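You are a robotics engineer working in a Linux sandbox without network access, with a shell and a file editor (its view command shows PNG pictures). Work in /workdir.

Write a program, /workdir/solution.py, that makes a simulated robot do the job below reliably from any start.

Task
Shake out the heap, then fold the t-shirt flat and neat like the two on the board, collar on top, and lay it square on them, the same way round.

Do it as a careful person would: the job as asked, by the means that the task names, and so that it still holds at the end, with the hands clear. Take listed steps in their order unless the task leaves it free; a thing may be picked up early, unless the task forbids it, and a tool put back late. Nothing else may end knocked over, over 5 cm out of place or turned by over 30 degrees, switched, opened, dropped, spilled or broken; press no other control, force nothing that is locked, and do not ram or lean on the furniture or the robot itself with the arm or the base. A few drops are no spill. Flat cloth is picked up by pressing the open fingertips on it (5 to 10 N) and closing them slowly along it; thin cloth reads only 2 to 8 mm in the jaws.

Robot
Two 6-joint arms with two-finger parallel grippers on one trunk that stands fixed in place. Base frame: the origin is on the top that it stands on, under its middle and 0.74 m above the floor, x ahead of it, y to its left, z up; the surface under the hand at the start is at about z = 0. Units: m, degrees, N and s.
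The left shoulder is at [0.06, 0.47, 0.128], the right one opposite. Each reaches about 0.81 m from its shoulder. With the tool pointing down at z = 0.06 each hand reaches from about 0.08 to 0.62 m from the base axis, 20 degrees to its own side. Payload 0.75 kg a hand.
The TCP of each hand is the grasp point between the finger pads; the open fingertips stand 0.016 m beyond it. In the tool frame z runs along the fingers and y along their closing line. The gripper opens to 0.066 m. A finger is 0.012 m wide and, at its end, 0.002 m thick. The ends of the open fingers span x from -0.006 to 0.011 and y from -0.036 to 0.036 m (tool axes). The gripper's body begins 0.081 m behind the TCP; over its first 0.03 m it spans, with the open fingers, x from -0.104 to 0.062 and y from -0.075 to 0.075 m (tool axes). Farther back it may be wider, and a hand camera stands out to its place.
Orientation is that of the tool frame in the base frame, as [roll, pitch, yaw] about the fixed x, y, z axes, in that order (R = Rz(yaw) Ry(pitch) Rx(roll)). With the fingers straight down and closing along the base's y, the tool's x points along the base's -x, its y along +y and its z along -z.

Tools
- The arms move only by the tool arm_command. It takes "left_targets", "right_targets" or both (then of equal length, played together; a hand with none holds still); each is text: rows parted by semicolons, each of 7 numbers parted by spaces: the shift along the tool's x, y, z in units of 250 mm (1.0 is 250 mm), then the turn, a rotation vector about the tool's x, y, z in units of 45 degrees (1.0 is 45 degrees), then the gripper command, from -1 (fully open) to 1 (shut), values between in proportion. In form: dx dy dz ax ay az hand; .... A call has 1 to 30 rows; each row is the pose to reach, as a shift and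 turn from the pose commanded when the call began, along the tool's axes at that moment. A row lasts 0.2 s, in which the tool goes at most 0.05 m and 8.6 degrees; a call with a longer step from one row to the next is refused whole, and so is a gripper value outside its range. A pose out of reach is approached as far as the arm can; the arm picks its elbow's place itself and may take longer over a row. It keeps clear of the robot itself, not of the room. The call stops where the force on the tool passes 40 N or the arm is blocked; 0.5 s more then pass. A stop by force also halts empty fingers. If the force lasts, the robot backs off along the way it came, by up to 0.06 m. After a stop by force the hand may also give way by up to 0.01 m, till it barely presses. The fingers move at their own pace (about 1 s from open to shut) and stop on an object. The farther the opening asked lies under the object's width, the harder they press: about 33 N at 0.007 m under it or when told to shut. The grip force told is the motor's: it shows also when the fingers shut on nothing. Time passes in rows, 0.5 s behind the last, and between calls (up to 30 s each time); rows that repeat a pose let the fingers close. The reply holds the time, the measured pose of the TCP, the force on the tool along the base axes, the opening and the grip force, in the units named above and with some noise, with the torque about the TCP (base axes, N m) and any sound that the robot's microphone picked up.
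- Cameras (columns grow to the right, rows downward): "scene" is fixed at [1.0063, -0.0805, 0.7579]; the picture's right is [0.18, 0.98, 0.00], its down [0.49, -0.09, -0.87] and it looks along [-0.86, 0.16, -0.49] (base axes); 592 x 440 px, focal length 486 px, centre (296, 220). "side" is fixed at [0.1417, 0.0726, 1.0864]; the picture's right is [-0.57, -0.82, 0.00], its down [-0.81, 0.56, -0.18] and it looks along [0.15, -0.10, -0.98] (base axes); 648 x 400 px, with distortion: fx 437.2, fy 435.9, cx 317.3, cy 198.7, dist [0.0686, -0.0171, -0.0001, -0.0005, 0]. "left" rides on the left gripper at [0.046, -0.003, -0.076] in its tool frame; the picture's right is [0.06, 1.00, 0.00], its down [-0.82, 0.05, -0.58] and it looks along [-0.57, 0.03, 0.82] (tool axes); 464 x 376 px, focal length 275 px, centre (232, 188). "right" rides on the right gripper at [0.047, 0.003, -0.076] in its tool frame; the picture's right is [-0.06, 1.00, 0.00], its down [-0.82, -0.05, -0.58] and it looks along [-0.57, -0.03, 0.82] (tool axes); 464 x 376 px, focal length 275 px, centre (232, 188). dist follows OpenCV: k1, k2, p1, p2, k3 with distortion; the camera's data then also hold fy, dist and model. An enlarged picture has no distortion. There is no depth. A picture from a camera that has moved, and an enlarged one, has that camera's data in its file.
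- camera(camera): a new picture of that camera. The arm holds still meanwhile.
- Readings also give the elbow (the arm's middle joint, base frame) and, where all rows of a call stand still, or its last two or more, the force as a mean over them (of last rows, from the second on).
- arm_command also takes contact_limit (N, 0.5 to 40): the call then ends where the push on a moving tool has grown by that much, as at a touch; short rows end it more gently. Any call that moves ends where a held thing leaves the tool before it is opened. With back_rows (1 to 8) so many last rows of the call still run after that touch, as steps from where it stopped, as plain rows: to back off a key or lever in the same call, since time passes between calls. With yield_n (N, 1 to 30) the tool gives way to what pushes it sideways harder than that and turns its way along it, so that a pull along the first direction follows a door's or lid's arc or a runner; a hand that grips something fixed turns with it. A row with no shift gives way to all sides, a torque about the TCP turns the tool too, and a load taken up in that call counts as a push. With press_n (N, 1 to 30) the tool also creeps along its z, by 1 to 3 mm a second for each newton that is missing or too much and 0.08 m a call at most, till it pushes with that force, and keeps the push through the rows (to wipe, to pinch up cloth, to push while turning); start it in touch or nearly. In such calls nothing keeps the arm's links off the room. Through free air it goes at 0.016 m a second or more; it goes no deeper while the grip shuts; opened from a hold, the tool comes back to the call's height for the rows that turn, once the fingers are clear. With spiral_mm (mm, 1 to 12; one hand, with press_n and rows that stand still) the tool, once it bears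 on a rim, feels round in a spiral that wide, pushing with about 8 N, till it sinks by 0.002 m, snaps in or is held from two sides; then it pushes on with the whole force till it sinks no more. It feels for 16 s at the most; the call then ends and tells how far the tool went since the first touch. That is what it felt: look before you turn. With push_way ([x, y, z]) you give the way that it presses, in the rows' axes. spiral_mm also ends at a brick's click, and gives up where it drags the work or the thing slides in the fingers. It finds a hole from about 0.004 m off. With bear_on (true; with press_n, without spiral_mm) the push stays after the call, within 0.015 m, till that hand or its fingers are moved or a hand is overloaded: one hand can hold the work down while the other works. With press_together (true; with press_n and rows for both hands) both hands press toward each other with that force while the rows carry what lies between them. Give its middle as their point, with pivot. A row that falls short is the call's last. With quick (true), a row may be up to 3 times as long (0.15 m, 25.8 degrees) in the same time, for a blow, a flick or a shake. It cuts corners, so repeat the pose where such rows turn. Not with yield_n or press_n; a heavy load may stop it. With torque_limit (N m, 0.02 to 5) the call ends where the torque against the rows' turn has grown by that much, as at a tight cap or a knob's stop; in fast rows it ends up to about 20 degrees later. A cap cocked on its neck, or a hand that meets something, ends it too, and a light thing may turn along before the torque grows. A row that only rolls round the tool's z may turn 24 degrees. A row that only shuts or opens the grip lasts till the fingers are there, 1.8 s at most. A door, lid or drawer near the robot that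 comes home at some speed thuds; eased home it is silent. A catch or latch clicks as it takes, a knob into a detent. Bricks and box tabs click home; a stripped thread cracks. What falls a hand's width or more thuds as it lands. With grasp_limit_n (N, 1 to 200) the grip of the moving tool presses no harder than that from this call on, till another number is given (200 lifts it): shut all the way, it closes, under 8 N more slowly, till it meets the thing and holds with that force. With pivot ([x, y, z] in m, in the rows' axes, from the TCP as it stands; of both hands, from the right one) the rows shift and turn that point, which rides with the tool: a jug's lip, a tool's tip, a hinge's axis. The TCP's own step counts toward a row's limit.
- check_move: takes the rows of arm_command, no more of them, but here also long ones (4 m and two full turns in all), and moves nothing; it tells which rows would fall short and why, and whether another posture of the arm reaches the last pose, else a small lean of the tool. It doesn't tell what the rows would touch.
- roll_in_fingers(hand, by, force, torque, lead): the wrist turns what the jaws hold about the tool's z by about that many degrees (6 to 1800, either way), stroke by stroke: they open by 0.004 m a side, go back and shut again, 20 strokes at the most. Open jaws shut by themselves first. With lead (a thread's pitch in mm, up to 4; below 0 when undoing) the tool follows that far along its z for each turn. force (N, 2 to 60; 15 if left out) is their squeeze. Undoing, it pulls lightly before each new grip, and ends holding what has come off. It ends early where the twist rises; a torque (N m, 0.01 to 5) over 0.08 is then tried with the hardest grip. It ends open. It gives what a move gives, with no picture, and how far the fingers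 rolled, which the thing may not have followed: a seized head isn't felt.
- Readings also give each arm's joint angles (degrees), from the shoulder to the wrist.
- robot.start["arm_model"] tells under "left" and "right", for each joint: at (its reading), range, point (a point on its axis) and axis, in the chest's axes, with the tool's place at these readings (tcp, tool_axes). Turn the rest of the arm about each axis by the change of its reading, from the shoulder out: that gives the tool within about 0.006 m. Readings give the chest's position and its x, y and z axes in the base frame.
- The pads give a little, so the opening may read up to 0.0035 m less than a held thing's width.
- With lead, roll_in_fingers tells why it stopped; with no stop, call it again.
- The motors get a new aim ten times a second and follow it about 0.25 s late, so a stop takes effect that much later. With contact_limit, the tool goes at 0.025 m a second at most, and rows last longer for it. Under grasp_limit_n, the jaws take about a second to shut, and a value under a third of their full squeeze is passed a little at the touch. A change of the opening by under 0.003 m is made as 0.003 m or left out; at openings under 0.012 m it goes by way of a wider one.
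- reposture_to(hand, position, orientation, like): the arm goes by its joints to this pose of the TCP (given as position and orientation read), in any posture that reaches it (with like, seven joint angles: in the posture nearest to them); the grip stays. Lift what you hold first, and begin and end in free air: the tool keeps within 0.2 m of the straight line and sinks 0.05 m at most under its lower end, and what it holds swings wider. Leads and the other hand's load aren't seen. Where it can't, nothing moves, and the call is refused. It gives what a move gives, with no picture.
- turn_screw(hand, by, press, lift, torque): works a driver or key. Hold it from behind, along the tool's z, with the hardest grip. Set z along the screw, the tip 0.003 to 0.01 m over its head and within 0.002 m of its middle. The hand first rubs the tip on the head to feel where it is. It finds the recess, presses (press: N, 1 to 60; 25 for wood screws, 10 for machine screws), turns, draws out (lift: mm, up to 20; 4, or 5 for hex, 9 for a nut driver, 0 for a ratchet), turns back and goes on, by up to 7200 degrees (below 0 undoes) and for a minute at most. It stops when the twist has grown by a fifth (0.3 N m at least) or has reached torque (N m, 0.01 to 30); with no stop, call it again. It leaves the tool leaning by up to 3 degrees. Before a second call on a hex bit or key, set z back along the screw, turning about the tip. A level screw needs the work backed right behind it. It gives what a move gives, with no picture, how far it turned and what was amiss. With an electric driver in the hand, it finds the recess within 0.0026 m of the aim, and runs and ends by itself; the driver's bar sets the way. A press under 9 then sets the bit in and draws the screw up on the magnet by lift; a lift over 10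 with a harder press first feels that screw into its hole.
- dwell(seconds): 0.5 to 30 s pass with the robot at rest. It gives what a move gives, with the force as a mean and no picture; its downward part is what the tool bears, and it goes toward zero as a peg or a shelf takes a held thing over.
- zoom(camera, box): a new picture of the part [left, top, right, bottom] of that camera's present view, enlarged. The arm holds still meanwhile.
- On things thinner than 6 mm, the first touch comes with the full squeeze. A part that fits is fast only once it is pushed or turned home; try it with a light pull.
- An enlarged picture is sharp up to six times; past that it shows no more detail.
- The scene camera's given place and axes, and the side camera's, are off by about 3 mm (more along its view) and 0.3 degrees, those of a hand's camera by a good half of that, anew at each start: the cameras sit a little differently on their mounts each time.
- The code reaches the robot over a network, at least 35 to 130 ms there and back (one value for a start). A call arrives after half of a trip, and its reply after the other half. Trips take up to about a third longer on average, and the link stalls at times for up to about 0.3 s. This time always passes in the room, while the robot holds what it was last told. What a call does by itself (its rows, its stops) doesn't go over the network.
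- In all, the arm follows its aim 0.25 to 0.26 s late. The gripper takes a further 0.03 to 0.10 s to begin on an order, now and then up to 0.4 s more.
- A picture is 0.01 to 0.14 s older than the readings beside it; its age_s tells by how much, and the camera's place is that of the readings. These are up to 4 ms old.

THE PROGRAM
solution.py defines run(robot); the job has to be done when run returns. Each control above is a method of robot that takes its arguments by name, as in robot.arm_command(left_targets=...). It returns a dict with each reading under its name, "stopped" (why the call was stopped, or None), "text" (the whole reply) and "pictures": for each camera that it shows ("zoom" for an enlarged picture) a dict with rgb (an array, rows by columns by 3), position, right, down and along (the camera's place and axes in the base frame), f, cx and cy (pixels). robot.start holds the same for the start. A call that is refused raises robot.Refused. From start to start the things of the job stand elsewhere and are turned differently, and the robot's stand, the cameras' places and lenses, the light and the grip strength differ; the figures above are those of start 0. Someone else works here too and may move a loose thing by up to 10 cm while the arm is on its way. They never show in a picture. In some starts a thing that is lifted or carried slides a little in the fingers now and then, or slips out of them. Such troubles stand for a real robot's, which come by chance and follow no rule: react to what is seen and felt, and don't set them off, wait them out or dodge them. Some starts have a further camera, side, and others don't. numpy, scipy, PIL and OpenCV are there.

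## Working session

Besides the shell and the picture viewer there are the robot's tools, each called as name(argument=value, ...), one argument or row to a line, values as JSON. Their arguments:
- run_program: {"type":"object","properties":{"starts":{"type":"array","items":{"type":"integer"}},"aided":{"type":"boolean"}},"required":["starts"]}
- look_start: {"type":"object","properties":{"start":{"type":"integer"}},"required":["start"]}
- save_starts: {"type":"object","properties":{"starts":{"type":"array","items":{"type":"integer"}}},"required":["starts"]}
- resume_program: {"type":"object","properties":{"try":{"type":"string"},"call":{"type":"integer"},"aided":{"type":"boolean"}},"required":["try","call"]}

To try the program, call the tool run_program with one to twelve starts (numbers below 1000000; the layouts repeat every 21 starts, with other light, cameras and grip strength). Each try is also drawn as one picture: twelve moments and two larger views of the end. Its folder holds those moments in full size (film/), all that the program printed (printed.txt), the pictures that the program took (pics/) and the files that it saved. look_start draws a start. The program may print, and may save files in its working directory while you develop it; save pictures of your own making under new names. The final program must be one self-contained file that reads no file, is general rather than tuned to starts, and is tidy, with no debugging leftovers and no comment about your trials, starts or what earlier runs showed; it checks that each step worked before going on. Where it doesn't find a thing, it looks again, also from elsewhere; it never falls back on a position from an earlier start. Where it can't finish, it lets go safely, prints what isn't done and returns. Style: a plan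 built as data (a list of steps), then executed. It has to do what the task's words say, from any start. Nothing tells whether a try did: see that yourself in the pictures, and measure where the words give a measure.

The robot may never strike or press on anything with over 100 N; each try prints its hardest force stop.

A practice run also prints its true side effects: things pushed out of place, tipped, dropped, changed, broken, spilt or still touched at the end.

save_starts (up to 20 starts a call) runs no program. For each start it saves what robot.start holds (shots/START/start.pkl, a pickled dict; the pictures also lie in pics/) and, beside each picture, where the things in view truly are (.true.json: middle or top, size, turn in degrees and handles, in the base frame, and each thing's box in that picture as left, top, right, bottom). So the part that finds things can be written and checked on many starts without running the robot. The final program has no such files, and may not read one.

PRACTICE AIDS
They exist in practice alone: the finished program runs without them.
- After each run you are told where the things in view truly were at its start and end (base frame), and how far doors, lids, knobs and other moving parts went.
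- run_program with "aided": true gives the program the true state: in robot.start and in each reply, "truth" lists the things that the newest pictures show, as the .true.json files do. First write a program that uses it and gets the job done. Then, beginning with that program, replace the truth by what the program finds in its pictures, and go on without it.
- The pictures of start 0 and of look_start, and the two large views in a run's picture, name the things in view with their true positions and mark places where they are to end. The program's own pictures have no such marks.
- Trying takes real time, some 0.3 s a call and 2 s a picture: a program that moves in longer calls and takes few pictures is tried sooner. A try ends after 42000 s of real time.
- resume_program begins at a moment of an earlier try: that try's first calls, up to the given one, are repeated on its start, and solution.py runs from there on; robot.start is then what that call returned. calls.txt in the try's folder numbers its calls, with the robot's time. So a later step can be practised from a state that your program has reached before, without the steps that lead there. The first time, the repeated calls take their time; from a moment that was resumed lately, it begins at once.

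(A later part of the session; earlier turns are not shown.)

```bash
cd /workdir; cat src/g_job.py
```

```text
HANG, STRETCH, LEAN_BACK = 0.28, 0.006, 18  # how high and how taut the shirt hangs from its middle, and how the fingers lean
DRAW = (0.31, 0.26), (0.24, 0.235), (0.05, 0.05), (0, 0.025)  # the way down from there, as t and height: the hem trails before it settles
# The way of the hands over the pile, as s and height: down and across, then back over the first layer.
FORTH = (0.08, 0.365), (-0.1075, 0.2)
BACK = (-0.05, 0.125), (0, 0.06), (0.0825, 0.022)
OVERHANG, TAUT = 0.047, 0.01  # more cloth beyond the right hand would droop into a pleat; the hands pull that far apart
PATS = (0.08, -0.085), (-0.08, -0.085), (-0.08, 0), (-0.08, 0.07), (0.08, 0.07), (0.08, 0)
DRAWN = dict(hem=0.06, left=0.06, right=0.12, blind=0.16)  # the higher the hands end a lay, the nearer its tail lies for the next pinch
INBOARD = 0, 0.04, 0.08  # the right hand cannot always reach a corner, and then pinches that far from it
LAYS, BLIND_LAYS = 16, 8  # the shirt is shaken out afresh after so many lays, or so many in a row that do not open it
RETAKES = 2  # the doubled shirt is pinched anew so many times at the most
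SETBACKS = 25  # the job is given up after so many setbacks


def streak(history, *kinds):
    """How many of the last entries in a row are of these kinds."""
    return len(list(itertools.takewhile(kinds.__contains__, reversed(history))))


def cheapest_of(plans, complaint='there is no way to take hold of the shirt'):
    """Of the plans that can be made, the one that costs least. Each is a planner with its arguments, and tells its cost first."""
    made = []
    for planner, *arguments in plans:
        with contextlib.suppress(Trouble):
            made.append(planner(*arguments))
    require(made, complaint)
    return min(made, key=lambda plan: plan[0])[1:]


class Job:
    """The steps of the job. Each checks its result and raises Trouble if it falls short."""

    def __init__(self, robot):
        self.arms = Arms(robot)
        self.eyes = Eyes(robot, self.arms)
        self.hands = Hands(self.arms, self.eyes)
        self.board = Board(self.arms, self.eyes, self.hands)
        self.tried, self.laid, self.takers, self.retakes = [], [], [], 0

    def search(self, how, *arguments):
        """Search with the fixed cameras and, if they find nothing, again with the right hand's from above the table."""
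        self.hands.park()
        with contextlib.suppress(Trouble):
            return how(*arguments)
        self.arms.move(leg({'right': OVERLOOK}, 0.5, swing=True), leg({'right': OVERLOOK}, rows=2))
        return how(*arguments, extra=['right'])

    def look(self, height=0.005):
        self.view = self.search(self.eyes.look, height)
        return self.view

    def survey(self):
        self.search(self.eyes.survey)
        self.sites = Sites(self.eyes)
        self.runway, self.berth, self.pocket = self.sites.runway(), self.sites.berth(), self.sites.pocket()

    def pinch(self, poses):
        """Pinch, and remember the places till the shirt has come up by them."""
        self.tried += [p[:2] for p in poses.values()]
        self.hands.pinch(poses, self.view)

    def hoist(self, places):
        self.hands.hoist(places)
        self.tried = []

    def tries_at(self, *places):
        return sum(distance(tried, place) < 0.012 or 0.5 * (distance(tried, place) < 0.03) for tried in self.tried for place in places)

    def hangs(self):
        return any(self.arms.aim[hand][Z] > 0.12 for hand in self.hands.holding())

    def pick_up(self):
        """Take the shirt with one hand: by a corner, or else anywhere on the free table."""
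        def plan(hand, tip):
            place = tip.grip + 0.015 * np.asarray(tip.inward)
            poses, cost = self.hands.pinches({hand: (place, tip.inward)})
            return cost / 10 - tip.boldness + self.tries_at(place) + abs(distance(place, SHOULDER[hand][:2]) - 0.33), poses

        view = self.look()
        depth = np.minimum(view.depth, view.room)
        require(depth.max() > 0.008, 'the shirt is not on the table')
        corners = [*tips(view), Tip(GRID.reshape(-1, 2)[depth.argmax()], (1, 0))]
        self.pinch(*cheapest_of(itertools.product([plan], HANDS, corners)))

    def trail(self, hand):
        """Shake the shirt in one hand and trail it along the table."""
        self.hands.park([other(hand)])
        lane = self.sites.lane(hand)
        self.hoist({hand: raised(lane.place((0, TRAIL - 0.1)), TRAIL + 0.13)})
        self.hands.carry([stop({hand: raised(lane.place((0, TRAIL)), TRAIL + 0.03)}, 0.4), stop({hand: raised(lane.origin, 0.07)}, 0.3)])
        self.view, self.unseen, self.laid, self.takers = self.eyes.look(), None, [], []

    def shake_out(self):
        """Shake the shirt out. If it had to be picked up, do so again by the corner that hung lowest."""
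        if self.hangs():
            return self.trail(self.hands.holding()[0])
        self.pick_up()
        holder, = self.hands.holding()
        self.trail(holder)
        with contextlib.suppress(Miss):
            self.pinch(cheapest_of(self.corner_plans([holder]))[0])
            self.trail(other(holder))

    def lay(self, kind, landing, width, drop, tail=1, expected=None):
        """Hang the shirt from both hands, that far apart, shake it, and draw it onto the table. It hangs that far down,
        must not touch too soon, and trails from the landing along t or, with a tail of -1, against it."""
        def aloft(height):
            shifts = itertools.product(np.arange(-0.1, 0.11, 0.02), np.arange(0, 0.3, 0.01), (0, -12, -24))
            for aside, short, turn in sorted(shifts, key=lambda shift: np.abs(shift) @ (1.5, 1, 0.002)):
                frame = Frame(landing.place((aside, tail * (0.44 - short))), landing.angle + turn)
                there = abreast(frame, width, 0, height)
                reached = all(distance(p, SHOULDER[hand]) < 0.765 and distance(p[:2], SHOULDER[hand][:2]) > 0.23 for hand, p in there.items())
                ahead = frame.local((0, 0))[1] < -0.035
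                if reached and ahead and lookup(self.eyes.sweep, frame.place(lattice(0.15, 0.01, 0.05))).min() > -0.025:
                    return there, 0.44 - short
            raise Trouble('there is no room to hang the shirt')

        landing = landing or self.sites.landing(width)
        self.unseen, self.expected = landing.local(GRID)[..., 1] * tail < 0.02, expected
        self.laid.append(kind)
        self.hoist(aloft(max(drop + 0.04, 0.47))[0])
        start, travel = aloft(drop + 0.02)
        above = abreast(landing, width, 0, max(drop - 1.05 * travel, DRAWN[kind]))
        ends = abreast(landing, width, 0, 0.03 if tail > 0 else 0.055)
        self.hands.carry([stop(start, 0.3, line_turn(self.arms.aim, start)), stop(above, 0.25, line_turn(start, above)), stop(ends, 0.2)])

    def hold(self, places, ways, ends, leeway=90):
        """The pinches for the hands that are given a way of closing, and their cost. Both go on from their places to their ends."""
        require(all(lookup(self.eyes.room, places[hand]) > 0.005 for hand in ways), 'those places are not on the free table')
        turn = line_turn(places, ends)
        require(abs(turn) < 125, 'the arms would cross')
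        targets = {hand: (places[hand], way) for hand, way in ways.items()}
        return self.hands.pinches(targets, ends, turn, leeway, kept=[hand for hand in HANDS if hand not in ways])

    def by_corners(self, corners, inboard):
        """Plan to lay the shirt out from a corner for each hand; a hand that is given none keeps its hold. The hem is best:
        two of its corners, or one with the nearer of the two that are held. The right hand may take it short of its corner.
        Else corners far apart are good, but one hand must not do all the taking, which twists the shirt."""
        taken = {hand: tip for hand, tip in zip(HANDS, corners) if tip}
        places = {hand: taken[hand].grip if hand in taken else self.arms.aim[hand][:2] for hand in HANDS}
        apart = min(distance(*places.values()), 0.52)
        require(taken and apart > 0.15, 'the corners are too close')
        if len(taken) == 1:
            (free, tip), = taken.items()
            hem = tip.is_hem and self.arms.holds(free) and apart < min(distance(self.arms.aim[free][:2], tip.grip), 0.37)
        else:
            hem = span_hem(self.view, *corners)
        if inboard:
            require(hem and 'right' in taken, 'that is not the hem')
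            places['right'] = places['right'] + inboard * max(taken['right'].ways, key=(places['left'] - places['right']).dot)
        width = HEM_HOLD - inboard if hem else min(round(apart + 0.05, 2), 0.43)
        landing = Frame(self.runway.place((-inboard / 2, 0)), self.runway.angle)
        poses, cost = self.hold(places, {hand: tip.inward for hand, tip in taken.items()}, abreast(landing, width, 0, 0))
        cost = cost / 20 - np.mean([tip.boldness + 0.3 * tip.is_square - self.tries_at(places[hand]) for hand, tip in taken.items()])
        if hem:
            expected = Frame(self.runway.place((0, -SIDE_GRIPS[0, 1])), self.runway.angle)
            return cost - 1.5 - len(taken) / 2 + 8 * inboard + streak(self.laid, 'hem'), poses, ('hem', landing, width, 0.46, 1, expected)
        cost += 0.5 * any(tip.is_hem for tip in taken.values()) * (len(self.hands.holding()) == 2)
        cost += 0.45 * max(streak(self.takers, list(taken)) - 1, 0)
        return cost - 2 * apart + 0.3 * len(taken), poses, ('blind', None, width, 0.39 if apart > 0.42 else 0.49)

    def corner_plans(self, holding):
        corners = [tip for tip in tips(self.view) if all(distance(tip.grip, self.arms.aim[hand][:2]) > 0.1 for hand in holding)][:6]
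        pairs = [pair for pair in itertools.permutations(corners, 2) if not holding or len(holding) == 2 and span_hem(self.view, *pair)]
        pairs += [(None, tip) if hand == 'left' else (tip, None) for hand in holding for tip in corners]
        return list(itertools.product([self.by_corners], pairs, INBOARD))

    def by_side(self, side, inboard):
        """Plan to lay the open shirt in the berth from one of its sides, so that it ends face up. The sleeve on that side
        falls over the front. Drawn away from the mast, that is the left one, which does no harm."""
        tail, width = side if self.shirt.face_up else -side, SIDE_HOLD + 0.25 * inboard
        landing = Frame(self.berth.place((0.14 * tail, SIDE_GRIPS[:, 1].mean())), self.berth.angle + 90)
        places = dict(zip(HANDS, self.shirt.side_grips(side, inboard, self.sites.access['left'])))
        poses, cost = self.hold(places, dict.fromkeys(HANDS, self.shirt.axes[0]), abreast(landing, width, 0, 0))
        cost = cost / 20 + 5 * inboard + self.tries_at(*places.values())
        kind, drop, worth = ('left', 0.33, 4.5) if tail < 0 else ('right', 0.38, 3.9)
        return cost - worth + streak(self.laid, 'left', 'right') + 1.5 * streak(self.laid, kind), poses, (kind, landing, width, drop, tail, self.berth)

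    def by_middle(self):
        """The line of the cross fold, the pinches at its ends and the slack between them, if the shirt lies face up and
        flat enough. The more often it has been laid, the less is asked."""
        def plan(*insets):
            places = {hand: fold.place((s, 0)) for hand, s in zip(HANDS, (far + insets[0], near - insets[1]))}
            poses, cost = self.hold(places, dict.fromkeys(HANDS, fold.axes[1]), abreast(self.pocket, 2 * SIDE, 0, 0), 0)
            return cost + 40 * sum(insets) + 2 * self.tries_at(*places.values()), fold, poses, np.clip(2 * SIDE - near + far, 0, 0.02)

        shirt, grace = self.shirt, 0.005 * min(len(self.laid) - self.laid.count('blind'), 4)
        require(shirt and area(self.view.marks) > 0.7 * PRINT_AREA and not streak(self.laid, 'right'), 'the shirt does not lie open and face up')
        name = lettering(shirt.marks, shirt.angle)
        foot = np.percentile(name.local(shirt.marks)[:, 1], 2)
        require(abs(wrap(name.angle - shirt.angle)) < 13 and abs(foot + PRINT_HEIGHT) < 0.011, 'the front of the shirt is wrinkled')
        middle = Frame(name.place((0, foot - FOOT)), name.angle)
        hem, top = borders(self.view, middle, 1, (-0.08, 0.08))
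        fold = Frame(middle.place((0, np.clip(np.mean([hem, top]) - 0.002, -0.022, 0.003))), middle.angle)
        far, near = np.median(borders(self.view, fold, 0, -np.arange(0.01, 0.07, 0.01)), 1).clip(-SIDE - 0.01, SIDE + 0.01)
        require(hem.max() < HEM + 0.055 + grace and top.min() > COLLAR - 0.05 - grace and near - far > 0.32 - grace, 'the shirt does not lie flat')
        return cheapest_of(itertools.product([plan], *[(0.022, 0.036, 0.05)] * 2))

    def find_shirt(self):
        """Look at the shirt. If it lies open, with its collar away from the left arm, let go of it for a clear view."""
        self.hands.park([hand for hand in HANDS if not self.arms.holds(hand)])
        self.view, self.shirt = self.eyes.look(), None
        if self.unseen is not None:
            fits = (Shirt(self.view, near, self.unseen) for near in dict.fromkeys((self.expected, None)))
            self.shirt = next((fit for fit in fits if fit.is_open() and abs(wrap(fit.angle + 30)) < 85), None)
        if self.shirt and self.hands.holding():
            self.hands.park()
            self.find_shirt()

    def next_lay(self):
        """The best pinches for another lay, and how to lay the shirt from them."""
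        sides = list(itertools.product([self.by_side], (-1, 1), INBOARD)) if self.shirt else []
        return cheapest_of(sides + self.corner_plans(self.hands.holding()))

    def spread(self):
        """Lay the shirt out by ever better grips, till it lies face up and can be taken by its middle."""
        ropes = 0
        for count in itertools.count():
            require(not self.hangs(), 'the shirt hangs from a hand')
            self.find_shirt()
            with contextlib.suppress(Trouble):
                return self.by_middle()
            ropes = ropes + 1 if area(self.view.cloth) < 0.042 and self.unseen is not None else 0
            require(ropes < 2, 'the shirt is twisted')
            poses, how = self.next_lay()
            require(count < LAYS and (how[0] != 'blind' or streak(self.laid, 'blind') < BLIND_LAYS), 'the shirt does not come to lie flat')
            with contextlib.suppress(Miss, Slip):
                self.pinch(poses)
                self.takers.append(list(poses))
                self.lay(*how)

    def fold_across(self):
        """Hang the shirt from its middle and draw it down with the hem half underneath."""
        def across(frame, t, z):
            return abreast(Frame(frame.place((grips.mean(), 0)), frame.angle), np.ptp(grips) + slack + STRETCH, t, z)

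        self.hands.park()
        self.find_shirt()
        fold, poses, slack = self.by_middle()
        self.pinch(poses)
        grips, back = fold.local([poses[hand][:2] for hand in HANDS])[:, 0], LEAN_BACK * self.pocket.axes[1]
        self.hands.carry([stop(across(fold, 0, HANG), 0.2), stop(across(self.pocket, DRAW[0][0], HANG), 0.2, wrap(self.pocket.angle - fold.angle))])
        self.hands.carry([stop(across(self.pocket, t, z), 0.15, point=back) for t, z in DRAW], exact=True)

    def measure_piece(self):
        """Find the doubled shirt: its length, and its frame, which begins at the fold and runs through the print."""
        view, lines = self.look(0.008), np.arange(-0.05, 0.111, 0.01)
        require(area(view.marks) > 0.75 * PRINT_AREA, 'the front of the shirt does not show')
        name = lettering(GRID[view.marks], self.pocket.angle)
        skew = np.degrees(np.polyfit(lines, borders(view, name, 1, lines)[0], 1)[0])
        frame = Frame(name.origin, name.angle + skew / 2)
        fold, top = borders(view, frame, 1, (-0.055, 0.055)).mean(1)
        self.piece = Frame(frame.place((0, fold)), frame.angle)
        require(abs(top - fold - FOLDED[1]) < 0.022 and abs(skew) < 10, 'the shirt is not doubled square')
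        self.grips = np.minimum(FOLD_GRIPS, borders(view, self.piece, 1, [SIDE_FOLD])[1] - OVERHANG) - (0, 0.018 * self.retakes)
        require(borders(view, self.piece, 0, self.grips)[1].min() > SIDE_FOLD + 0.025, 'the side of the shirt is not spread')

    def fetch(self):
        """Bring the board to where both hands reach it, and see how its shirts lie."""
        self.board.find()
        self.board.home = self.board.home or self.eyes.pile
        edge = outline(self.view.cloth)[::10]
        self.board.bring(BAY, 0.018, 8, edge[distance(edge, BAY.origin) < 0.22])
        self.model = self.board.portrait()

    def pinch_through(self, poses):
        """Pinch the doubled shirt and raise it a little. If the right hand has too little for all four layers, smooth the cloth out again."""
        def level(z):
            return leg({hand: changed(self.arms.aim[hand], z=z) for hand in HANDS}, 0.1)

        self.pinch(poses)
        with contextlib.suppress(Trouble):
            self.arms.move(level(0.035), dict(level(0.035), rows=2), strictly=True)
        if self.arms.holds('left') and self.arms.reading['right_opening'] > FOUR_LAYERS or self.retakes == RETAKES:
            return
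        self.retakes += 1
        self.arms.move(level(0.008), strictly=True)
        self.arms.move(leg({hand: changed(self.arms.aim[hand], opening=DEEP_PINCH) for hand in HANDS}), press_n=7)
        raise Miss('not all the layers were caught')

    def fold_sides(self):
        """Hang the doubled shirt from the line of its right fold, lay it to and fro on the pile, and pat its edges down."""
        def ways(grips):
            def over(s, z):
                return lengthwise(pile, s, taut + FOOT_OF_PILE, PILE_TOP + z)

            taut = grips + (-TAUT / 2, TAUT / 2)
            lift = [stop(lengthwise(piece, 0.07, taut, 0.2), 0.25), stop(lengthwise(piece, 0.05, taut, 0.46), 0.25),
                    stop(over(0.08, 0.42), 0.2, wrap(pile.angle - piece.angle))]
            return lift, *([stop(over(s, z), 0.15) for s, z in way] for way in (FORTH, BACK))

        def plan(*signs):
            places = lengthwise(piece, SIDE_FOLD, self.grips, 0)
            targets = {hand: (places[hand], sign * piece.axes[0]) for hand, sign in zip(HANDS, signs)}
            poses, cost = self.hands.pinches(targets, leeway=45, flips=[0], opening=DEEP_PINCH)
            return cost + self.hands.route(sum(ways(self.grips), []), poses)[1], poses

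        self.measure_piece()
        pile, piece = self.eyes.pile, self.piece
        self.pinch_through(*cheapest_of(itertools.product([plan], (1, -1), (1, -1))))
        self.board.top, self.retakes = PILE_TOP + THICKNESS, 0
        lift, forth, back = ways(piece.local([self.arms.aim[hand][:2] for hand in HANDS])[:, 1])
        self.hands.carry(lift)
        self.hands.carry(forth, exact=True)
        self.hands.carry(back, exact=True)
        self.hands.park(['right'])
        self.board.pat(PATS)

    def inspect(self):
        """See from above that the shirt lies smooth, and square on the one below."""
        shirt, below = self.board.portrait(), Frame(self.model.name.place(-NAME), self.model.name.angle)
        require(all(np.percentile(abs(below.local(shirt.edge)), 99, 0) < FOLDED / 2 + 0.02), 'cloth juts out of the pile')
        require(shirt.shrinkage < 0.004 and shirt.bow < 0.002 and shirt.mottle < 0.028, 'the shirt is creased')
        require(all(abs(below.local(shirt.name.origin)) < (0.018, 0.028)), 'the shirt lies off the middle')
        require(abs(wrap(shirt.name.angle - below.angle)) < 10, 'the shirt lies askew')

    def put_back(self):
        if self.board.home:
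            self.board.bring(self.board.home, 0.027, 20)

    def put_down(self):
        """Let the shirt down onto the free table."""
        hand, spot = self.hands.holding()[0], self.pocket.place((0.06, 0.1))
        self.hands.park([other(hand)])
        self.hoist({hand: raised(spot, 0.55)})
        self.hands.carry([stop({hand: raised(spot, 0.1)}, 0.4)])

    def make_room(self):
        """After a mishap at the pile, get the shirt off it and the board back to its place."""
        if self.board.top > PILE_TOP:
            with contextlib.suppress(Trouble):
                if not self.hands.holding():
                    self.pick_up()
            if not self.hands.holding():
                pile = self.eyes.pile
                self.hands.park()
                self.hands.pinch(self.hands.pinches({'left': (pile.origin, pile.axes[0])}, surface=PILE_TOP + 0.006)[0], None)
            self.put_down()
            self.board.top = PILE_TOP
        if self.board.home:
            self.board.track(self.eyes.pile)
            self.put_back()

    def withdraw(self):
        """Leave things safe, however far the job has got."""
        for action in [self.put_down] * self.hangs() + [self.hands.park, self.put_back, self.hands.park]:
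            with contextlib.suppress(Trouble):
                action()


# The steps: what each does, how, the step to go back to if it goes wrong, and up to which second that is worth while.
# After a mere miss a step is begun again.
PLAN = [('look the table over', Job.survey, Job.survey, 300),
        ('make room', Job.make_room, Job.make_room, 1300),
        ('shake out the heap', Job.shake_out, Job.shake_out, 1300),
        ('spread the shirt', Job.spread, Job.shake_out, 1300),
        ('fold the shirt across', Job.fold_across, Job.spread, 1400),
        ('check the cross fold', Job.measure_piece, Job.shake_out, 1300),
        ('fetch the board', Job.fetch, Job.fetch, 1800),
        ('fold the sides under on the pile', Job.fold_sides, Job.make_room, 1500),
        ('check the shirt on the pile', Job.inspect, Job.make_room, 1100),
        ('put the board back', Job.put_back, Job.put_back, 2000)]


def run(robot):
    job, steps, index, setbacks = Job(robot), [step for _, step, *_ in PLAN], 0, 0
    while index < len(PLAN):
        name, step, fallback, latest = PLAN[index]
        print(f"{job.arms.reading['time_s']:.0f} s: {name}")
        try:
            step(job)
            index += 1
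        except Trouble as trouble:
            print(f'Could not {name}: {trouble}.')
            setbacks += 1
            if setbacks > SETBACKS or job.arms.reading['time_s'] > latest:
                break
            index = index if isinstance(trouble, Miss) else steps.index(fallback)
    job.withdraw()
    print('Not done: ' + ', '.join(name for name, *_ in PLAN[index:]) + '.' if index < len(PLAN) else 'Done.')
```

```bash
cd /workdir; cat src/a_base.py src/b_arms.py
```

```text
"""Shake out a heaped T-shirt, fold it and lay it on the pile of folded ones.

Lengths are in metres and angles in degrees, in the robot's base frame. A place on the shirt
is given as (s, t) from its middle: t runs toward the collar, s to the right of that, seen from above.
"""
import contextlib
import functools
import itertools

import cv2
import numpy as np
from scipy import ndimage, optimize
from scipy.spatial.transform import Rotation

# The robot.
HANDS = ('left', 'right')
SHOULDER = {'left': np.array([0.06, 0.47, 0.128]), 'right': np.array([0.06, -0.47, 0.128])}
UPPER_ARM, FOREARM, HAND, FINGERTIP = 0.3058, 0.3, 0.2, 0.016
JAWS, EMPTY_JAWS, FULL_JAWS, ROW_TIME = 0.066, 0.0004, 0.03, 0.2
CLUTTER = 0.095  # nothing on the table stands higher
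MAST_FOOT = 0.05
MAST = [((0, 0, 0), (0, 0, 0.05), MAST_FOOT + 0.008), ((0, 0, 0.08), (-0.16, 0, 0.58), 0.032), ((-0.135, -0.04, 0.67), (-0.135, 0, 0.67), 0.075)]
HAND_BALLS = np.array([(0, -0.018, -0.01, 0.012), (0, 0.018, -0.01, 0.012), (0, -0.035, -0.056, 0.02), (0, 0.035, -0.056, 0.02),
                       (0, -0.05, -0.115, 0.028), (0, 0.05, -0.115, 0.028), (-0.077, 0, -0.115, 0.03), (0.04, 0, -0.11, 0.024),
                       (0, 0, -0.165, 0.04), (0, 0, -0.216, 0.035)])

# The shirt: half of its body, one sleeve, and the folded ones on the pile.
SIDE, HEM, COLLAR = 0.168, -0.24, 0.22
PRINT_HEIGHT, PRINT_AREA = 0.088, 0.0037  # from the line of letters on its front to the foot of the number
BODY = np.array([(0, HEM), (SIDE, HEM), (SIDE, 0.185), (0.054, COLLAR), (0, 0.2)])
SLEEVE = np.array([(SIDE, 0.06), (0.212, 0.035), (0.265, 0.135), (SIDE, 0.185)])
FOLDED, PILE_TOP, THICKNESS = np.array([0.215, 0.244]), 0.05, 0.025
BOARD, BOARD_TOP = np.array([0.24, 0.29]), 0.009
INSET, PINCH = 0.02, 0.036  # an edge is pinched this far inside, from this opening
DEEP_PINCH, FOUR_LAYERS = 0.055, 0.0047  # the doubled shirt is pinched from this opening, and keeps the jaws that far apart
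MIDWAY, FOOT = (HEM + COLLAR) / 2, 0.033  # the t of its middle and of the foot of the number
SIDE_FOLD, FOOT_OF_PILE = 0.099, -0.117  # the line by which it is lifted onto the pile, and where its cross fold belongs there
FOLD_GRIPS = np.array([0.022, 0.19])  # a side fold is held that far from the cross fold, at the most
SIDE_GRIPS = np.array([(0.154, -0.226), (0.15, 0.168)])  # by the hem and by the shoulder
HEM_HOLD, SIDE_HOLD = 0.297, 0.378  # hands that far apart keep the hem or a side taut

# The map of the table: rows run along x, columns along y.
CELL, ORIGIN, CELLS = 0.0025, np.array([-0.58, -0.52]), 480
GRID = ORIGIN + CELL * np.stack(np.mgrid[:CELLS, :CELLS], -1)


class Trouble(Exception):
    """A step did not work as planned."""


class Miss(Trouble):
    """A step did not get hold of the shirt, and can simply be begun again."""


class Slip(Trouble):
    """The cloth has left a hand."""


def require(condition, complaint):
    if not condition:
        raise Trouble(complaint)


def unit(v):
    return np.asarray(v, float) / (np.linalg.norm(v, axis=-1, keepdims=True) + 1e-12)


def heading(angle):
    return np.stack([np.cos(np.radians(angle)), np.sin(np.radians(angle))], -1)


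def bearing(v):
    v = np.asarray(v)
    return np.degrees(np.arctan2(v[..., 1], v[..., 0]))


def wrap(angle, period=360):
    return (angle + period / 2) % period - period / 2


def distance(a, b):
    return np.linalg.norm(np.asarray(a) - b, axis=-1)


def raised(xy, z):
    xy = np.asarray(xy, float)
    return np.concatenate([xy, np.zeros_like(xy[..., :1]) + np.asarray(z)[..., None]], -1)


def from_segment(points, a, b):
    a, along = np.asarray(a, float), np.subtract(b, a)
    share = np.clip((points - a) @ along / (along @ along + 1e-12), 0, 1)
    return distance(points, a + share[..., None] * along)


def lookup(field, xy):
    cell = np.clip(np.rint((np.asarray(xy)[..., :2] - ORIGIN) / CELL).astype(int), 0, CELLS - 1)
    return field[cell[..., 0], cell[..., 1]]


def painted(polygon):
    cells = np.rint((np.asarray(polygon)[:, ::-1] - ORIGIN[::-1]) / CELL * 16).astype(np.int32)
    return cv2.fillPoly(np.zeros((CELLS, CELLS), np.uint8), [cells], 1, shift=4) > 0


def depth_in(mask):
    """Distance from the mask's border: positive inside, negative outside."""
    inside, outside = (cv2.distanceTransform(m.astype(np.uint8), cv2.DIST_L2, 5) for m in (mask, ~mask))
    return np.clip(np.where(mask, inside - 0.5, 0.5 - outside) * CELL, -9, 9)


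def grown(mask, by):
    return depth_in(mask) > -by


def largest(mask, weight=None):
    labels, count = ndimage.label(mask)
    if not count:
        return mask
    return labels == 1 + np.argmax(ndimage.sum(mask if weight is None else weight, labels, range(1, count + 1)))


def hull(mask):
    return painted(cv2.convexHull(GRID[mask].astype(np.float32))[:, 0]) if mask.any() else mask


def area(mask):
    return mask.sum() * CELL ** 2


class Frame:
    """Places (s, t) on the table: t runs from the origin in the direction of the angle, s to the right of it."""

    def __init__(self, origin, angle):
        self.origin, self.angle = np.array(origin, float), angle
        self.axes = heading(np.array([angle - 90, angle]))

    def place(self, local):
        return self.origin + np.asarray(local) @ self.axes

    def local(self, place):
        return (np.asarray(place) - self.origin) @ self.axes.T


BAY = Frame((0.015, 0.18), -5)  # beside the mast, where both hands reach the pile


def lattice(half_s, half_t, step):
    s, t = (np.linspace(-half, half, 2 * int(round(half / step)) + 1) for half in (half_s, half_t))
    return np.stack(np.meshgrid(s, t), -1).reshape(-1, 2)


def corners(frame, size):
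    return frame.place(np.array([(-1, -1), (1, -1), (1, 1), (-1, 1)]) * size / 2)


def best_frame(rate, middle, angles, reach, step):
    """The best of the frames near a place, and its rating. rate is given a map from local places to rows of places."""
    origins, best = middle + lattice(reach, reach, step), (-np.inf, None)
    for angle in angles:
        ratings = rate(lambda local: origins[:, None] + Frame((0, 0), angle).place(np.reshape(local, (-1, 2))))
        if ratings.max() > best[0]:
            best = ratings.max(), Frame(origins[ratings.argmax()], angle)
    return best[1], best[0]


# Poses. A pose is the place of the fingertips, three angles and the opening of the jaws. The tilt leans
# the fingers away from their shoulder, the lean sideways, and the roll turns the hand about them.
Z, TILT, LEAN, ROLL, OPENING = range(2, 7)


def pose(place, tilt=0, lean=0, roll=0, opening=0):
    return np.array([*place, tilt, lean, roll, opening], float)


def changed(old, xy=None, z=None, tilt=None, lean=None, roll=None, opening=None):
    new = old.copy()
    for part, value in zip((np.s_[:2], Z, TILT, LEAN, ROLL, OPENING), (xy, z, tilt, lean, roll, opening)):
        if value is not None:
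            new[..., part] = value
    return new


def other(hand):
    return HANDS[hand == 'left']


def azimuth(hand, place):
    return bearing(np.asarray(place)[..., :2] - SHOULDER[hand][:2])


def tool_axes(hand, poses):
    angles = np.column_stack([azimuth(hand, poses), 180 - poses[:, TILT], poses[:, LEAN]])
    roll = Rotation.from_euler('z', poses[:, ROLL, None], degrees=True)
    return (Rotation.from_euler('ZYX', angles, degrees=True) * roll).as_matrix()


def poses_from(hand, tip, axes, opening):
    """The poses with the fingertips at one place and the given stack of tool axes."""
    own = Rotation.from_euler('z', -azimuth(hand, tip), degrees=True) * Rotation.from_matrix(axes)
    return np.array([pose(tip, wrap(180 - a), b, c, opening) for a, b, c in own.as_euler('YXZ', degrees=True)])


def skeleton(hand, poses):
    """Tool axes, wrist and elbow for each pose, and whether the joints allow it."""
    axes = tool_axes(hand, poses)
    wrist = poses[:, :3] - (HAND + FINGERTIP) * axes[:, :, 2]
    arm = wrist - SHOULDER[hand]
    span = np.linalg.norm(arm, axis=1)
    out = np.linalg.norm(arm[:, :2], axis=1)
    upper = np.arctan2(out, arm[:, 2]) - np.arccos(np.clip((UPPER_ARM ** 2 + span ** 2 - FOREARM ** 2) / (2 * UPPER_ARM * span), -1, 1))
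    elbow = SHOULDER[hand] + UPPER_ARM * raised(unit(arm[:, :2]) * np.sin(upper)[:, None], np.cos(upper))
    forearm, hinge = unit(wrist - elbow), unit(np.cross((0, 0, 1), arm))
    along, under, aside = ((way * axes[:, :, 2]).sum(1) for way in (forearm, np.cross(hinge, forearm), hinge))
    bend, twist = np.degrees([np.arccos(along.clip(-1, 1)), abs(np.arctan2(aside, under))])
    ahead = (arm[:, :2] * heading(azimuth(hand, poses))).sum(1)
    allowed = (span < 0.598) & (ahead > 0.08) & (abs(np.degrees(upper) + 5) < 82) & (bend > 9) & (bend < 121)
    return axes, wrist, elbow, allowed & (twist < 70) & (abs(poses[:, ROLL]) + twist < 165)


def balls(hand, poses):
    """The hand and its arm as balls: their centres for each pose, and their radii."""
    axes, wrist, elbow, _ = skeleton(hand, poses)
    centres = poses[:, None, :3] + np.einsum('nij,kj->nki', axes, HAND_BALLS[:, :3])
    links = [a + (b - a) * share for a, b in ((wrist, elbow), (elbow, SHOULDER[hand])) for share in np.arange(1, 7) / 6]
    return np.concatenate([centres, np.stack(links, 1)], 1), np.r_[HAND_BALLS[:, 3], [0.033] * len(links)]


def clearance(hand, poses, room):
    """The gap that each pose leaves to the robot and to the room: maps of the distance from things, with their heights."""
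    centres, radii = balls(hand, poses)
    gaps = [from_segment(centres, a, b) - radii - radius for a, b, radius in MAST]
    centres, radii = centres[:, :len(HAND_BALLS)], HAND_BALLS[:, 3]
    for shoulder in SHOULDER.values():
        gaps.append(from_segment(centres, shoulder * [1, 1, -1], shoulder) - radii - 0.075)
        gaps.append(np.maximum(distance(centres[..., :2], shoulder[:2]) - 0.115, centres[..., 2] - 0.035) - radii)
    gaps += [np.maximum(lookup(field, centres), centres[..., 2] - height) - radii for field, height in room]
    gaps.append((centres[..., 2] - radii)[:, 2:])
    _, wrist, _, allowed = skeleton(hand, poses)
    span = distance(wrist, SHOULDER[hand])[:, None]
    return np.where(allowed, np.concatenate([*gaps, 0.592 - span, span - 0.222], 1).min(1), -1)


def gap_between(poses):
    """The gap between the two arms, for each pair of their poses."""
    (a, radii), (b, _) = (balls(hand, poses[hand]) for hand in HANDS)
    squares = (a * a).sum(2)[:, :, None] + (b * b).sum(2)[:, None] - 2 * a @ b.transpose(0, 2, 1)
    return (np.sqrt(abs(squares)) - radii[:, None] - radii).min((1, 2))


def leg(poses, speed=0.25, swing=False, rows=1):
    """A stretch of a move: a pose for each moving hand, reached on a line or by a swing round its shoulder."""
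    return dict(poses=poses, speed=speed, swing=swing, rows=rows)


SHARES = np.linspace(0, 1, 21)
SHIFTS = np.array([pose((0, 0, 0), tilt, lean) for tilt in range(-56, 81, 8) for lean in range(-36, 37, 12)])


def between(hand, start, end, swing):
    """Poses from start to end that bend round the mast. In a wide swing the arm draws in first, to pass the other arm."""
    poses = changed(start + (end - start) * SHARES[:, None], opening=end[OPENING])
    centre, angles = SHOULDER[hand][:2], azimuth(hand, [start, end])
    if swing and np.ptp(angles) > 15:
        first, last = distance([start[:2], end[:2]], centre)
        radii = np.interp(SHARES, (0, 0.35, 0.65, 1), (first, min(first, 0.32), min(last, 0.32), last))
        poses[:, :2] = centre + heading(np.interp(SHARES, (0.2, 0.8), angles)) * radii[:, None]
    aside = poses[:, :2] - np.column_stack([np.interp(poses[:, Z], (0.08, 0.58), (0, MAST[1][1][0])), 0 * SHARES])
    gaps = distance(aside, 0)
    poses[:, :2] += unit(aside) * np.maximum(min(gaps[0], gaps[-1], 0.14) - gaps, 0)[:, None]
    return poses


def eased(hand, poses, rivals, room, margin):
    """The poses, tilted and leant as little and as smoothly as it takes to keep in reach and clear of the other arm's."""
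    def gaps(own, others):
        return np.minimum(clearance(hand, own, room), gap_between({hand: own, other(hand): others}) - 0.008)

    plain = gaps(poses, rivals)
    short, possible = distance(poses[0, :3], poses[-1, :3]) < 0.05, clearance(hand, poses[-1:], [])[0] > margin - 0.014
    ends_well = possible and (short or plain[-1] > -0.01)
    if ends_well and (short or plain.min() >= min(plain[0], plain[-1], margin) - 0.002):
        return poses
    trials = poses[1:, None] + SHIFTS
    trials[abs(trials[..., LEAN]) < 6, LEAN] = 0
    lack = np.clip(margin + 0.003 - gaps(trials.reshape(-1, 7), np.repeat(rivals[1:], len(SHIFTS), 0)), 0, 0.06)
    costs = 2000 * lack.reshape(len(trials), -1) + distance(SHIFTS, 0) / 50
    if ends_well:
        trials[-1], costs[-1] = poses[-1], 1000 * distance(SHIFTS, 0)
    changes = (distance(SHIFTS[:, None], SHIFTS) / 12) ** 2
    totals, onward = [changes[distance(SHIFTS, 0).argmin()] + costs[0]], 0
    for cost in costs[1:]:
        totals.append((totals[-1] + changes).min(1) + cost)
    for i in reversed(range(len(costs))):
        best = np.argmin(totals[i] + onward)
        poses[i + 1], onward = trials[i, best], changes[best]
    return poses


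def path(start, legs, room, margin):
    """The poses of each hand, row by row, from the start poses on, and the number of the leg that each row belongs to."""
    rows, numbers = {hand: start[hand][None] for hand in HANDS}, [0]
    for number, stretch in enumerate(legs):
        fine = {hand: between(hand, rows[hand][-1], stretch['poses'].get(hand, rows[hand][-1]), stretch['swing']) for hand in HANDS}
        step, turn = min(stretch['speed'] * ROW_TIME, 0.14), np.clip(stretch['speed'] * 50, 7.5, 22)
        effort = 1e-6
        for hand in stretch['poses']:
            poses = fine[hand] = eased(hand, fine[hand], fine[other(hand)], room, margin)
            turns = Rotation.from_matrix(tool_axes(hand, poses))
            effort = np.maximum(effort, distance(poses[1:, :3], poses[:-1, :3]) / step)
            effort = np.maximum(effort, np.degrees((turns[1:] * turns[:-1].inv()).magnitude()) / turn)
        effort = np.r_[0, effort.cumsum()]
        count = max(stretch['rows'], int(np.ceil(effort[-1] - 0.02)))
        marks = np.arange(1, count + 1) / count * effort[-1]
        for hand in HANDS:
            rows[hand] = np.vstack([rows[hand], np.column_stack([np.interp(marks, effort, part) for part in fine[hand].T])])
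        numbers += [number] * count
    return rows, numbers


class Arms:
    """Moves the hands along legs and keeps track of what they were told and where they are."""

    def __init__(self, robot):
        self.robot, self.reading, self.room = robot, robot.start, []
        self.aim = {hand: self.measured(hand) for hand in HANDS}
        for hand in HANDS:
            self.aim[hand][OPENING] = JAWS if self.aim[hand][OPENING] > 0.02 else 0

    def measured(self, hand):
        axes = Rotation.from_euler('xyz', self.reading[hand + '_orientation'], degrees=True).as_matrix()
        tip = self.reading[hand + '_position'] + FINGERTIP * axes[:, 2]
        return poses_from(hand, tip, axes[None], self.reading[hand + '_opening'])[0]

    def holds(self, hand):
        return self.aim[hand][OPENING] == 0 and EMPTY_JAWS < self.reading[hand + '_opening'] < FULL_JAWS

    def move(self, *legs, strictly=False, **options):
        """Play the legs. Unless their poses are strictly meant, go on with a wider berth where an arm falls short."""
        for margin in [-np.inf] if strictly or 'press_n' in options else [0.012, 0.03, 0.045]:
            rows, numbers = path(self.aim, legs, self.room, margin)
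            rows = {hand: rows[hand] for hand in HANDS if any(hand in stretch['poses'] for stretch in legs)}
            done = self.play(rows, options)
            if done == len(numbers) - 1:
                return
            off = sum(distance(poses[done:, :3], self.aim[hand][:3]) for hand, poses in rows.items())
            legs = legs[numbers[min(done + off.argmin() + 1, len(numbers) - 1)]:]
        raise Trouble('a move fell short')

    def play(self, rows, options):
        """Send the rows in as few calls as may be. Tells how many were surely reached."""
        turns = [Rotation.from_matrix(tool_axes(hand, poses)) for hand, poses in rows.items()]
        first, total = 0, len(turns[0]) - 1
        while first < total:
            last = min(first + 30, total)
            while any((turn[first:last + 1] * turn[first].inv()).magnitude().max() > 2.9 for turn in turns):
                last -= 1
            if not self.send({hand: poses[first:last + 1] for hand, poses in rows.items()}, options):
                break
            first = last
        return first

    def send(self, rows, options):
        targets, quick = {}, False
        for hand, poses in rows.items():
            axes = tool_axes(hand, poses)
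            shifts = (poses[:, :3] - FINGERTIP * axes[:, :, 2] - poses[0, :3] + FINGERTIP * axes[0, :, 2]) @ axes[0]
            turns = Rotation.from_matrix(axes[0].T @ axes)
            quick |= distance(shifts[1:], shifts[:-1]).max() > 0.0495 or (turns[1:] * turns[:-1].inv()).magnitude().max() > 0.148
            table = np.column_stack([shifts / 0.25, turns.as_rotvec() * 4 / np.pi, 1 - 2 * poses[:, OPENING] / JAWS])[1:]
            if 'push_way' in options:
                options = dict(options, push_way=(options['push_way'] @ axes[0]).round(4).tolist())
            targets[hand + '_targets'] = '; '.join(' '.join(f'{value:.5f}' for value in row) for row in table)
        try:
            self.reading = self.robot.arm_command(**targets, **options, **({'quick': True} if quick else {}))
        except self.robot.Refused as refusal:
            raise Trouble(f'a move was refused: {refusal}')
        stopped, pressed = self.reading['stopped'], 'press_n' in options
        lag = max(distance(self.measured(hand)[:3], poses[-1, :3]) for hand, poses in rows.items())
        short = lag > (0.02 if 'out of reach' in self.reading['text'] else 0.08) and not pressed
        for hand, poses in rows.items():
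            self.aim[hand] = poses[-1].copy()
            if stopped or short or pressed:
                self.aim[hand][:OPENING] = self.measured(hand)[:OPENING]
            if stopped or short:
                self.aim[hand][OPENING] = poses[np.argmin(distance(poses[:, :3], self.aim[hand][:3])), OPENING]
        require(not stopped, f'a move was stopped: {stopped}')
        return not short
```

```bash
cd /workdir; cat src/e_hands.py
```

```text
TRAIL, RUN_UP = 0.48, 0.27  # it takes that far to trail the shirt, and to lay the doubled shirt down
PARK = {'left': pose((0.31, 0.52, 0.28), opening=JAWS), 'right': pose((0.27, -0.48, 0.28), opening=JAWS)}
OVERLOOK = pose((0.16, -0.3, 0.4), tilt=20, roll=-90, opening=JAWS)  # the right hand's camera looks down on the middle of the table


def stop(places, speed=0.25, turn=0, point=(0, 0)):
    """A place for each hand on a route. The jaws turn by turn, and the fingers point that many degrees aside."""
    return dict(places=places, speed=speed, turn=turn, point=np.asarray(point))


def line_turn(before, after):
    """How far the line between the hands turns."""
    return wrap(bearing(np.subtract(after['left'][:2], after['right'][:2])) - bearing(np.subtract(before['left'][:2], before['right'][:2])))


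def abreast(frame, width, t, z):
    """Places for the two hands side by side in a frame, each at its own t and z if two are given."""
    return dict(zip(HANDS, raised(frame.place(np.column_stack([(-width / 2, width / 2), np.broadcast_to(t, 2)])), z)))


def lengthwise(frame, s, ts, z):
    """Places for the two hands one behind the other in a frame, each at its own t."""
    return {hand: raised(frame.place((s, t)), z) for hand, t in zip(HANDS, ts)}


def standing(hand, place, ways, leans, opening):
    """Poses at a place for jaws that close along each of the ways, with the fingers pointing that many degrees to its left."""
    closing = raised(heading(ways), 0)
    fingers = Rotation.from_rotvec(closing * np.asarray(leans)[:, None], degrees=True).apply((0, 0, -1))
    return poses_from(hand, place, np.stack([np.cross(closing, fingers), closing, fingers], -1), opening)


class Hands:
    """Pinches, carries and lets go of cloth, in poses that keep clear of the robot and the room."""

    def __init__(self, arms, eyes):
        self.arms, self.eyes = arms, eyes

    def holding(self):
        return [hand for hand in HANDS if self.arms.holds(hand)]

    def check(self, hands):
        if not all(self.arms.holds(hand) for hand in hands):
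            raise Slip('the cloth slipped out')

    def cheapest(self, options):
        """Of each hand's poses with their costs, the cheapest with room to spare, and the cost."""
        short = {}
        for hand, (poses, costs) in options.items():
            gap = clearance(hand, poses, self.arms.room)
            costs = costs + 60 * np.maximum(0.025 - gap, 0) + 1000 * (gap < 0)
            best = np.argsort(costs)[:24]
            short[hand] = poses[best], costs[best]
        picks = np.array(list(itertools.product(*(range(len(costs)) for _, costs in short.values()))))
        poses = {hand: short[hand][0][picks[:, i]] for i, hand in enumerate(short)}
        total = sum(short[hand][1][picks[:, i]] for i, hand in enumerate(short))
        if len(short) == 2:
            gap = gap_between(poses)
            total = total + 60 * np.maximum(0.04 - gap, 0) + 1000 * (gap < 0.012)
        if total.min() >= 1000:
            raise Trouble('there is no room for the hands')
        return {hand: poses[hand][total.argmin()] for hand in poses}, total.min()

    def pinches(self, targets, ends=None, turn=0, leeway=90, surface=0.0, kept=(), flips=(0, 180), opening=PINCH):
        """Poses that pinch at each hand's (place, way of closing) and can go on, turning, to its end; and their cost."""
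        options = {hand: (self.arms.aim[hand][None], np.zeros(1)) for hand in kept}
        for hand, (place, way) in targets.items():
            twist, lean, flip = np.array(list(itertools.product(range(-leeway, leeway + 1, 15), range(-45, 46, 9), flips))).T
            poses = standing(hand, raised(place[:2], surface + 0.004), bearing(way) + twist + flip, lean, opening)
            later = poses[:, ROLL] - turn + (wrap(azimuth(hand, ends[hand]) - azimuth(hand, place)) if ends else 0)
            options[hand] = poses, abs(twist) / 35 + abs(lean) / 25 + (poses[:, ROLL] / 130) ** 2 + (later / 130) ** 4
        poses, cost = self.cheapest(options)
        return {hand: poses[hand] for hand in targets}, cost

    def pinch(self, poses, view):
        """Press the open fingertips on the cloth and shut them, once it is sure that the cloth still lies as in the view."""
        high, low = ({hand: changed(p, z=p[Z] + height) for hand, p in poses.items()} for height in (0.15, 0.035))
        self.arms.move(*self.release(poses), leg(high, 0.7, swing=True), leg(low, 0.4))
        if view and not self.holding() and self.eyes.has_moved(view):
            raise Miss('the shirt was moved')
        down = {hand: changed(p, xy=2 * p[:2] - self.arms.measured(hand)[:2], z=p[Z] + 0.006) for hand, p in poses.items()}
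        shut = {hand: changed(p, opening=0) for hand, p in down.items()}
        with contextlib.suppress(Trouble):
            self.arms.move(leg(down, 0.1), leg(down, 0.1, rows=4), leg(shut, 0.1), press_n=7)
        if set(poses) - set(self.holding()):
            raise Miss('a pinch caught no cloth')

    def route(self, stops, start=None):
        """Legs through the stops, and their cost. The jaws of two hands turn with the line between them."""
        last, legs, total = dict(start or self.arms.aim), [], 0
        twisted = dict.fromkeys(HANDS, 0)
        for places, speed, turn, point in (s.values() for s in stops):
            shares, twists = (0, 0.5, 1) if point.any() else (0,), (0, -20, 20, -45, 45, -80, 80, -120, 120)
            tilt, share, twist = np.array(list(itertools.product(range(-48, 121, 3), shares, twists))).T
            options, rolls = {}, {}
            for hand, place in places.items():
                lean, forward = Frame((0, 0), azimuth(hand, place)).local(point)
                rolls[hand] = last[hand][ROLL] - twisted[hand] + wrap(azimuth(hand, place) - azimuth(hand, last[hand])) - turn
                poses = changed(np.tile(pose(place), (len(tilt), 1)), tilt=tilt, lean=lean * share, roll=rolls[hand] + twist)
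                costs = abs(twist) / 30 + abs(tilt - last[hand][TILT]) / 90 + abs(lean) * (1 - share) / 35
                options[hand] = poses, costs + abs(tilt - forward - max(200 * place[Z] - 40, 0)) / 35
            poses, cost = self.cheapest(options)
            twisted.update({hand: poses[hand][ROLL] - rolls[hand] for hand in poses})
            legs.append(leg(poses, speed))
            last.update(poses)
            total += cost
        return legs, total

    def carry(self, stops, exact=False):
        """Carry the cloth through the stops. To end exactly, halt short of the last and make up for how far the arms are off."""
        legs, _ = self.route(stops)
        if exact:
            before, last = [self.arms.aim, *(stretch['poses'] for stretch in legs)][-2:]
            legs[-1] = dict(legs[-1], poses={hand: p + (before[hand] - p) * 0.03 / distance(before[hand][:3], p[:3]) for hand, p in last.items()})
            self.arms.move(*legs)
            taut = unit(self.arms.aim['left'][:3] - self.arms.aim['right'][:3]) * (len(last) == 2)
            for hand, p in last.items():
                off = self.arms.aim[hand][:3] - self.arms.measured(hand)[:3]
                p[:3] += off - (off @ taut) * taut
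            legs = [leg(last, 0.1)]
        self.arms.move(*legs)
        self.check(stops[0]['places'])

    def hoist(self, places):
        """Lift the cloth, let it hang from the places, and shake it."""
        now = {hand: self.arms.aim[hand][:3] for hand in places}
        turn = line_turn(now, places) if len(places) == 2 else 0
        clear = {hand: raised(p[:2], max(p[Z], 0.16)) for hand, p in now.items()}
        half = {hand: (clear[hand] + places[hand]) / 2 for hand in places}
        for hand, place in half.items():
            place[:2] += heading(azimuth(hand, place)) * max(0.23 - distance(place[:2], SHOULDER[hand][:2]), 0)
        legs, _ = self.route([stop(clear, 0.35), stop(half, 0.5, turn / 2), stop(places, 0.5, turn / 2)])
        up = legs[-1]['poses']
        down = {hand: changed(p, z=p[Z] - 0.12) for hand, p in up.items()}
        self.arms.move(*legs, *[leg(down, 0.7), leg(up, 0.7)] * 2)
        self.check(places)

    def release(self, hands):
        """Legs that open the jaws and rise out of the cloth."""
        here = {hand: changed(self.arms.aim[hand], opening=max(self.arms.aim[hand][OPENING], PINCH)) for hand in hands}
        legs = [leg(here)] if any(self.arms.aim[hand][OPENING] == 0 for hand in hands) else []
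        if any(p[Z] < 0.15 for p in here.values()):
            back = {hand: p - pose(0.035 * tool_axes(hand, p[None])[0, :, 2] - (0, 0, 0.005)) for hand, p in here.items()}
            legs += [leg(back, 0.2), leg({hand: changed(p, z=max(p[Z], 0.17)) for hand, p in back.items()}, 0.6)]
        return legs

    def park(self, hands=HANDS):
        """Let go and get out of the cameras' way."""
        if any(distance(self.arms.aim[hand][:3], PARK[hand][:3]) > 0.01 for hand in hands):
            self.arms.move(*self.release(hands), leg({hand: PARK[hand] for hand in hands}, 0.7, swing=True))


class Sites:
    """Finds the places on the table that leave the most room for each piece of work."""

    def __init__(self, eyes):
        self.room, self.sweep = eyes.room, eyes.sweep
        self.off_robot = 4 * np.min([distance(GRID, 0) - MAST_FOOT, *(distance(GRID, foot[:2]) - 0.08 for foot in SHOULDER.values())], 0)
        self.access = {hand: self.access_map(hand) for hand in HANDS}
        self.reach = {hand: 0.75 - distance(GRID, SHOULDER[hand][:2]) for hand in HANDS}
        self.middle = GRID.reshape(-1, 2)[np.min([self.room, *self.access.values()], 0).argmax()]

    def access_map(self, hand):
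        """How deep each place lies in the part of the table where the hand can pinch."""
        places = raised(GRID[3::6, 3::6].reshape(-1, 2), 0.005)
        good = np.zeros(len(places), bool)
        for tilt, roll in ((0, 0), (0, 90), (20, 0), (40, 0)):
            good |= clearance(hand, np.hstack([places, np.tile((tilt, 0, roll, 0), (len(places), 1))]), []) > 0
        return np.minimum(2 * depth_in(np.kron(good.reshape(CELLS // 6, -1), np.ones((6, 6))) > 0), self.room - 0.015)

    def roomiest(self, needs, angles, reach):
        """The frame that best meets needs of (map, local places, least depth), and the margin that is left."""
        def rate(place):
            margins = [lookup(field, place(points)).min(1) - least for field, points, least in needs]
            return -0.01 * np.log(np.exp(np.divide(margins, -0.01).clip(-50, 50)).sum(0))

        frame, _ = best_frame(rate, self.middle, angles, reach, 0.025)
        return best_frame(rate, frame.origin, frame.angle + np.arange(-6, 7, 3), 0.02, 0.005)

    @functools.cache
    def lane(self, hand):
        """Where one hand can trail the shirt along the table. It ends at the origin, and t runs to the tail."""
        tail = lattice(0.06, 0.09, 0.045) + (0, TRAIL - 0.02)
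        return self.roomiest([(self.room, np.vstack([tail, lattice(0.05, 0.1, 0.05) + (0, 0.18)]), 0), (self.room, (0, 0), 0.03),
                              (self.access[hand], (0, 0), 0), (self.reach[hand], (0, TRAIL), 0.02),
                              (self.access[other(hand)], tail, 0)], range(-70, 1, 10) if hand == 'left' else range(40, 111, 10), 0.4)[0]

    def drawing_needs(self, width, run):
        """What it takes for both hands, that far apart, to draw the shirt that far to the origin."""
        needs = [(self.off_robot, lattice(width / 2, 0.1, 0.02) + (0, 0.1), 0), (self.sweep, lattice(0.16, 0.15, 0.05) + (0, 0.2), -0.025)]
        for hand, s in zip(HANDS, (-width / 2, width / 2)):
            needs += [(self.access[hand], (s, 0), 0), (self.room, (s, 0), 0), (self.reach[hand], (s, run), 0.02),
                      (-3 * self.reach[hand], lattice(0.01, 0.15, 0.05) + (s, 0.2), -3 * 0.62)]
        return needs

    @functools.cache
    def landing(self, width):
        """Where both hands can draw the shirt out. They end on either side of the origin, and t runs to the tail."""
        left, right = (-0.17, 0.23), (0.18, 0.23)
        needs = [(self.sweep, [(0.15, 0.3), (0.15, 0.4)], 0.02), (self.sweep, lattice(0.01, 0.08, 0.04) + right - (0, 0.08), 0.035), (self.room, (-0.154, 0.27), 0.005),
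                 (self.access['right'], right, 0), (self.access['left'], [left, right], 0)]
        return self.roomiest(needs + self.drawing_needs(width, 0.36), range(5, 46, 10), 0.25)[0]

    def runway(self):
        """Where the shirt can be drawn out by its hem, to be taken by its middle or by its right side next."""
        hem, shoulder = SIDE_GRIPS - (0, SIDE_GRIPS[0, 1])
        needs = [(self.sweep, lattice(SIDE, 0.04, 0.04) + (0, 0.4), -0.02), (self.access['left'], [hem, (-0.145, 0.21)], 0.01),
                 (self.access['right'], shoulder, 0.01), (self.sweep, shoulder, 0.055)]
        return self.roomiest(needs + self.drawing_needs(HEM_HOLD, 0.36), range(-15, 46, 10), 0.25)[0]

    def berth(self):
        """Where the shirt can lie flat, its hem toward the left arm, so that both its sides can be pinched."""
        body = lattice(0.16, 0.22, 0.04) + (0, MIDWAY)
        needs = [(self.off_robot, body, 0), (self.sweep, np.vstack([body, (0.25, 0.12)]), -0.015), (2 * self.room, 0.9 * body, 0.03)]
        needs += [(self.access[hand], [(s, MIDWAY), end], 0.02) for hand, s, end in zip(HANDS, (-0.14, 0.14), SIDE_GRIPS)]
        return self.roomiest(needs, range(-75, -34, 10), 0.15)[0]

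    def pocket(self):
        """Where the doubled shirt can be laid, clear of the bay. The origin is the middle of its fold."""
        off_bay = depth_in(~painted(corners(BAY, BOARD)))
        piece = np.vstack([lattice(SIDE, 0.1, 0.04) + (0, 0.1), (0.26, 0.15)])
        needs = [(off_bay, piece, 0.015), (self.off_robot, piece, 0), (self.sweep, np.vstack([piece, lattice(0.12, 0.01, 0.04) + (0, RUN_UP)]), -0.01),
                 (self.room, [(-0.09, 0), (-0.09, 0.16), (-0.04, FOLDED[1])], 0), (self.reach['left'], (-0.145, RUN_UP), 0.08),
                 (-self.reach['left'], (-0.145, 0), -0.52), (self.access['right'], (0.145, 0), 0)]
        needs += [(self.access[hand], (SIDE_FOLD, t), 0.02) for hand, t in zip(HANDS, FOLD_GRIPS)]
        return self.roomiest(needs, range(-50, -9, 10), 0.25)[0]
```

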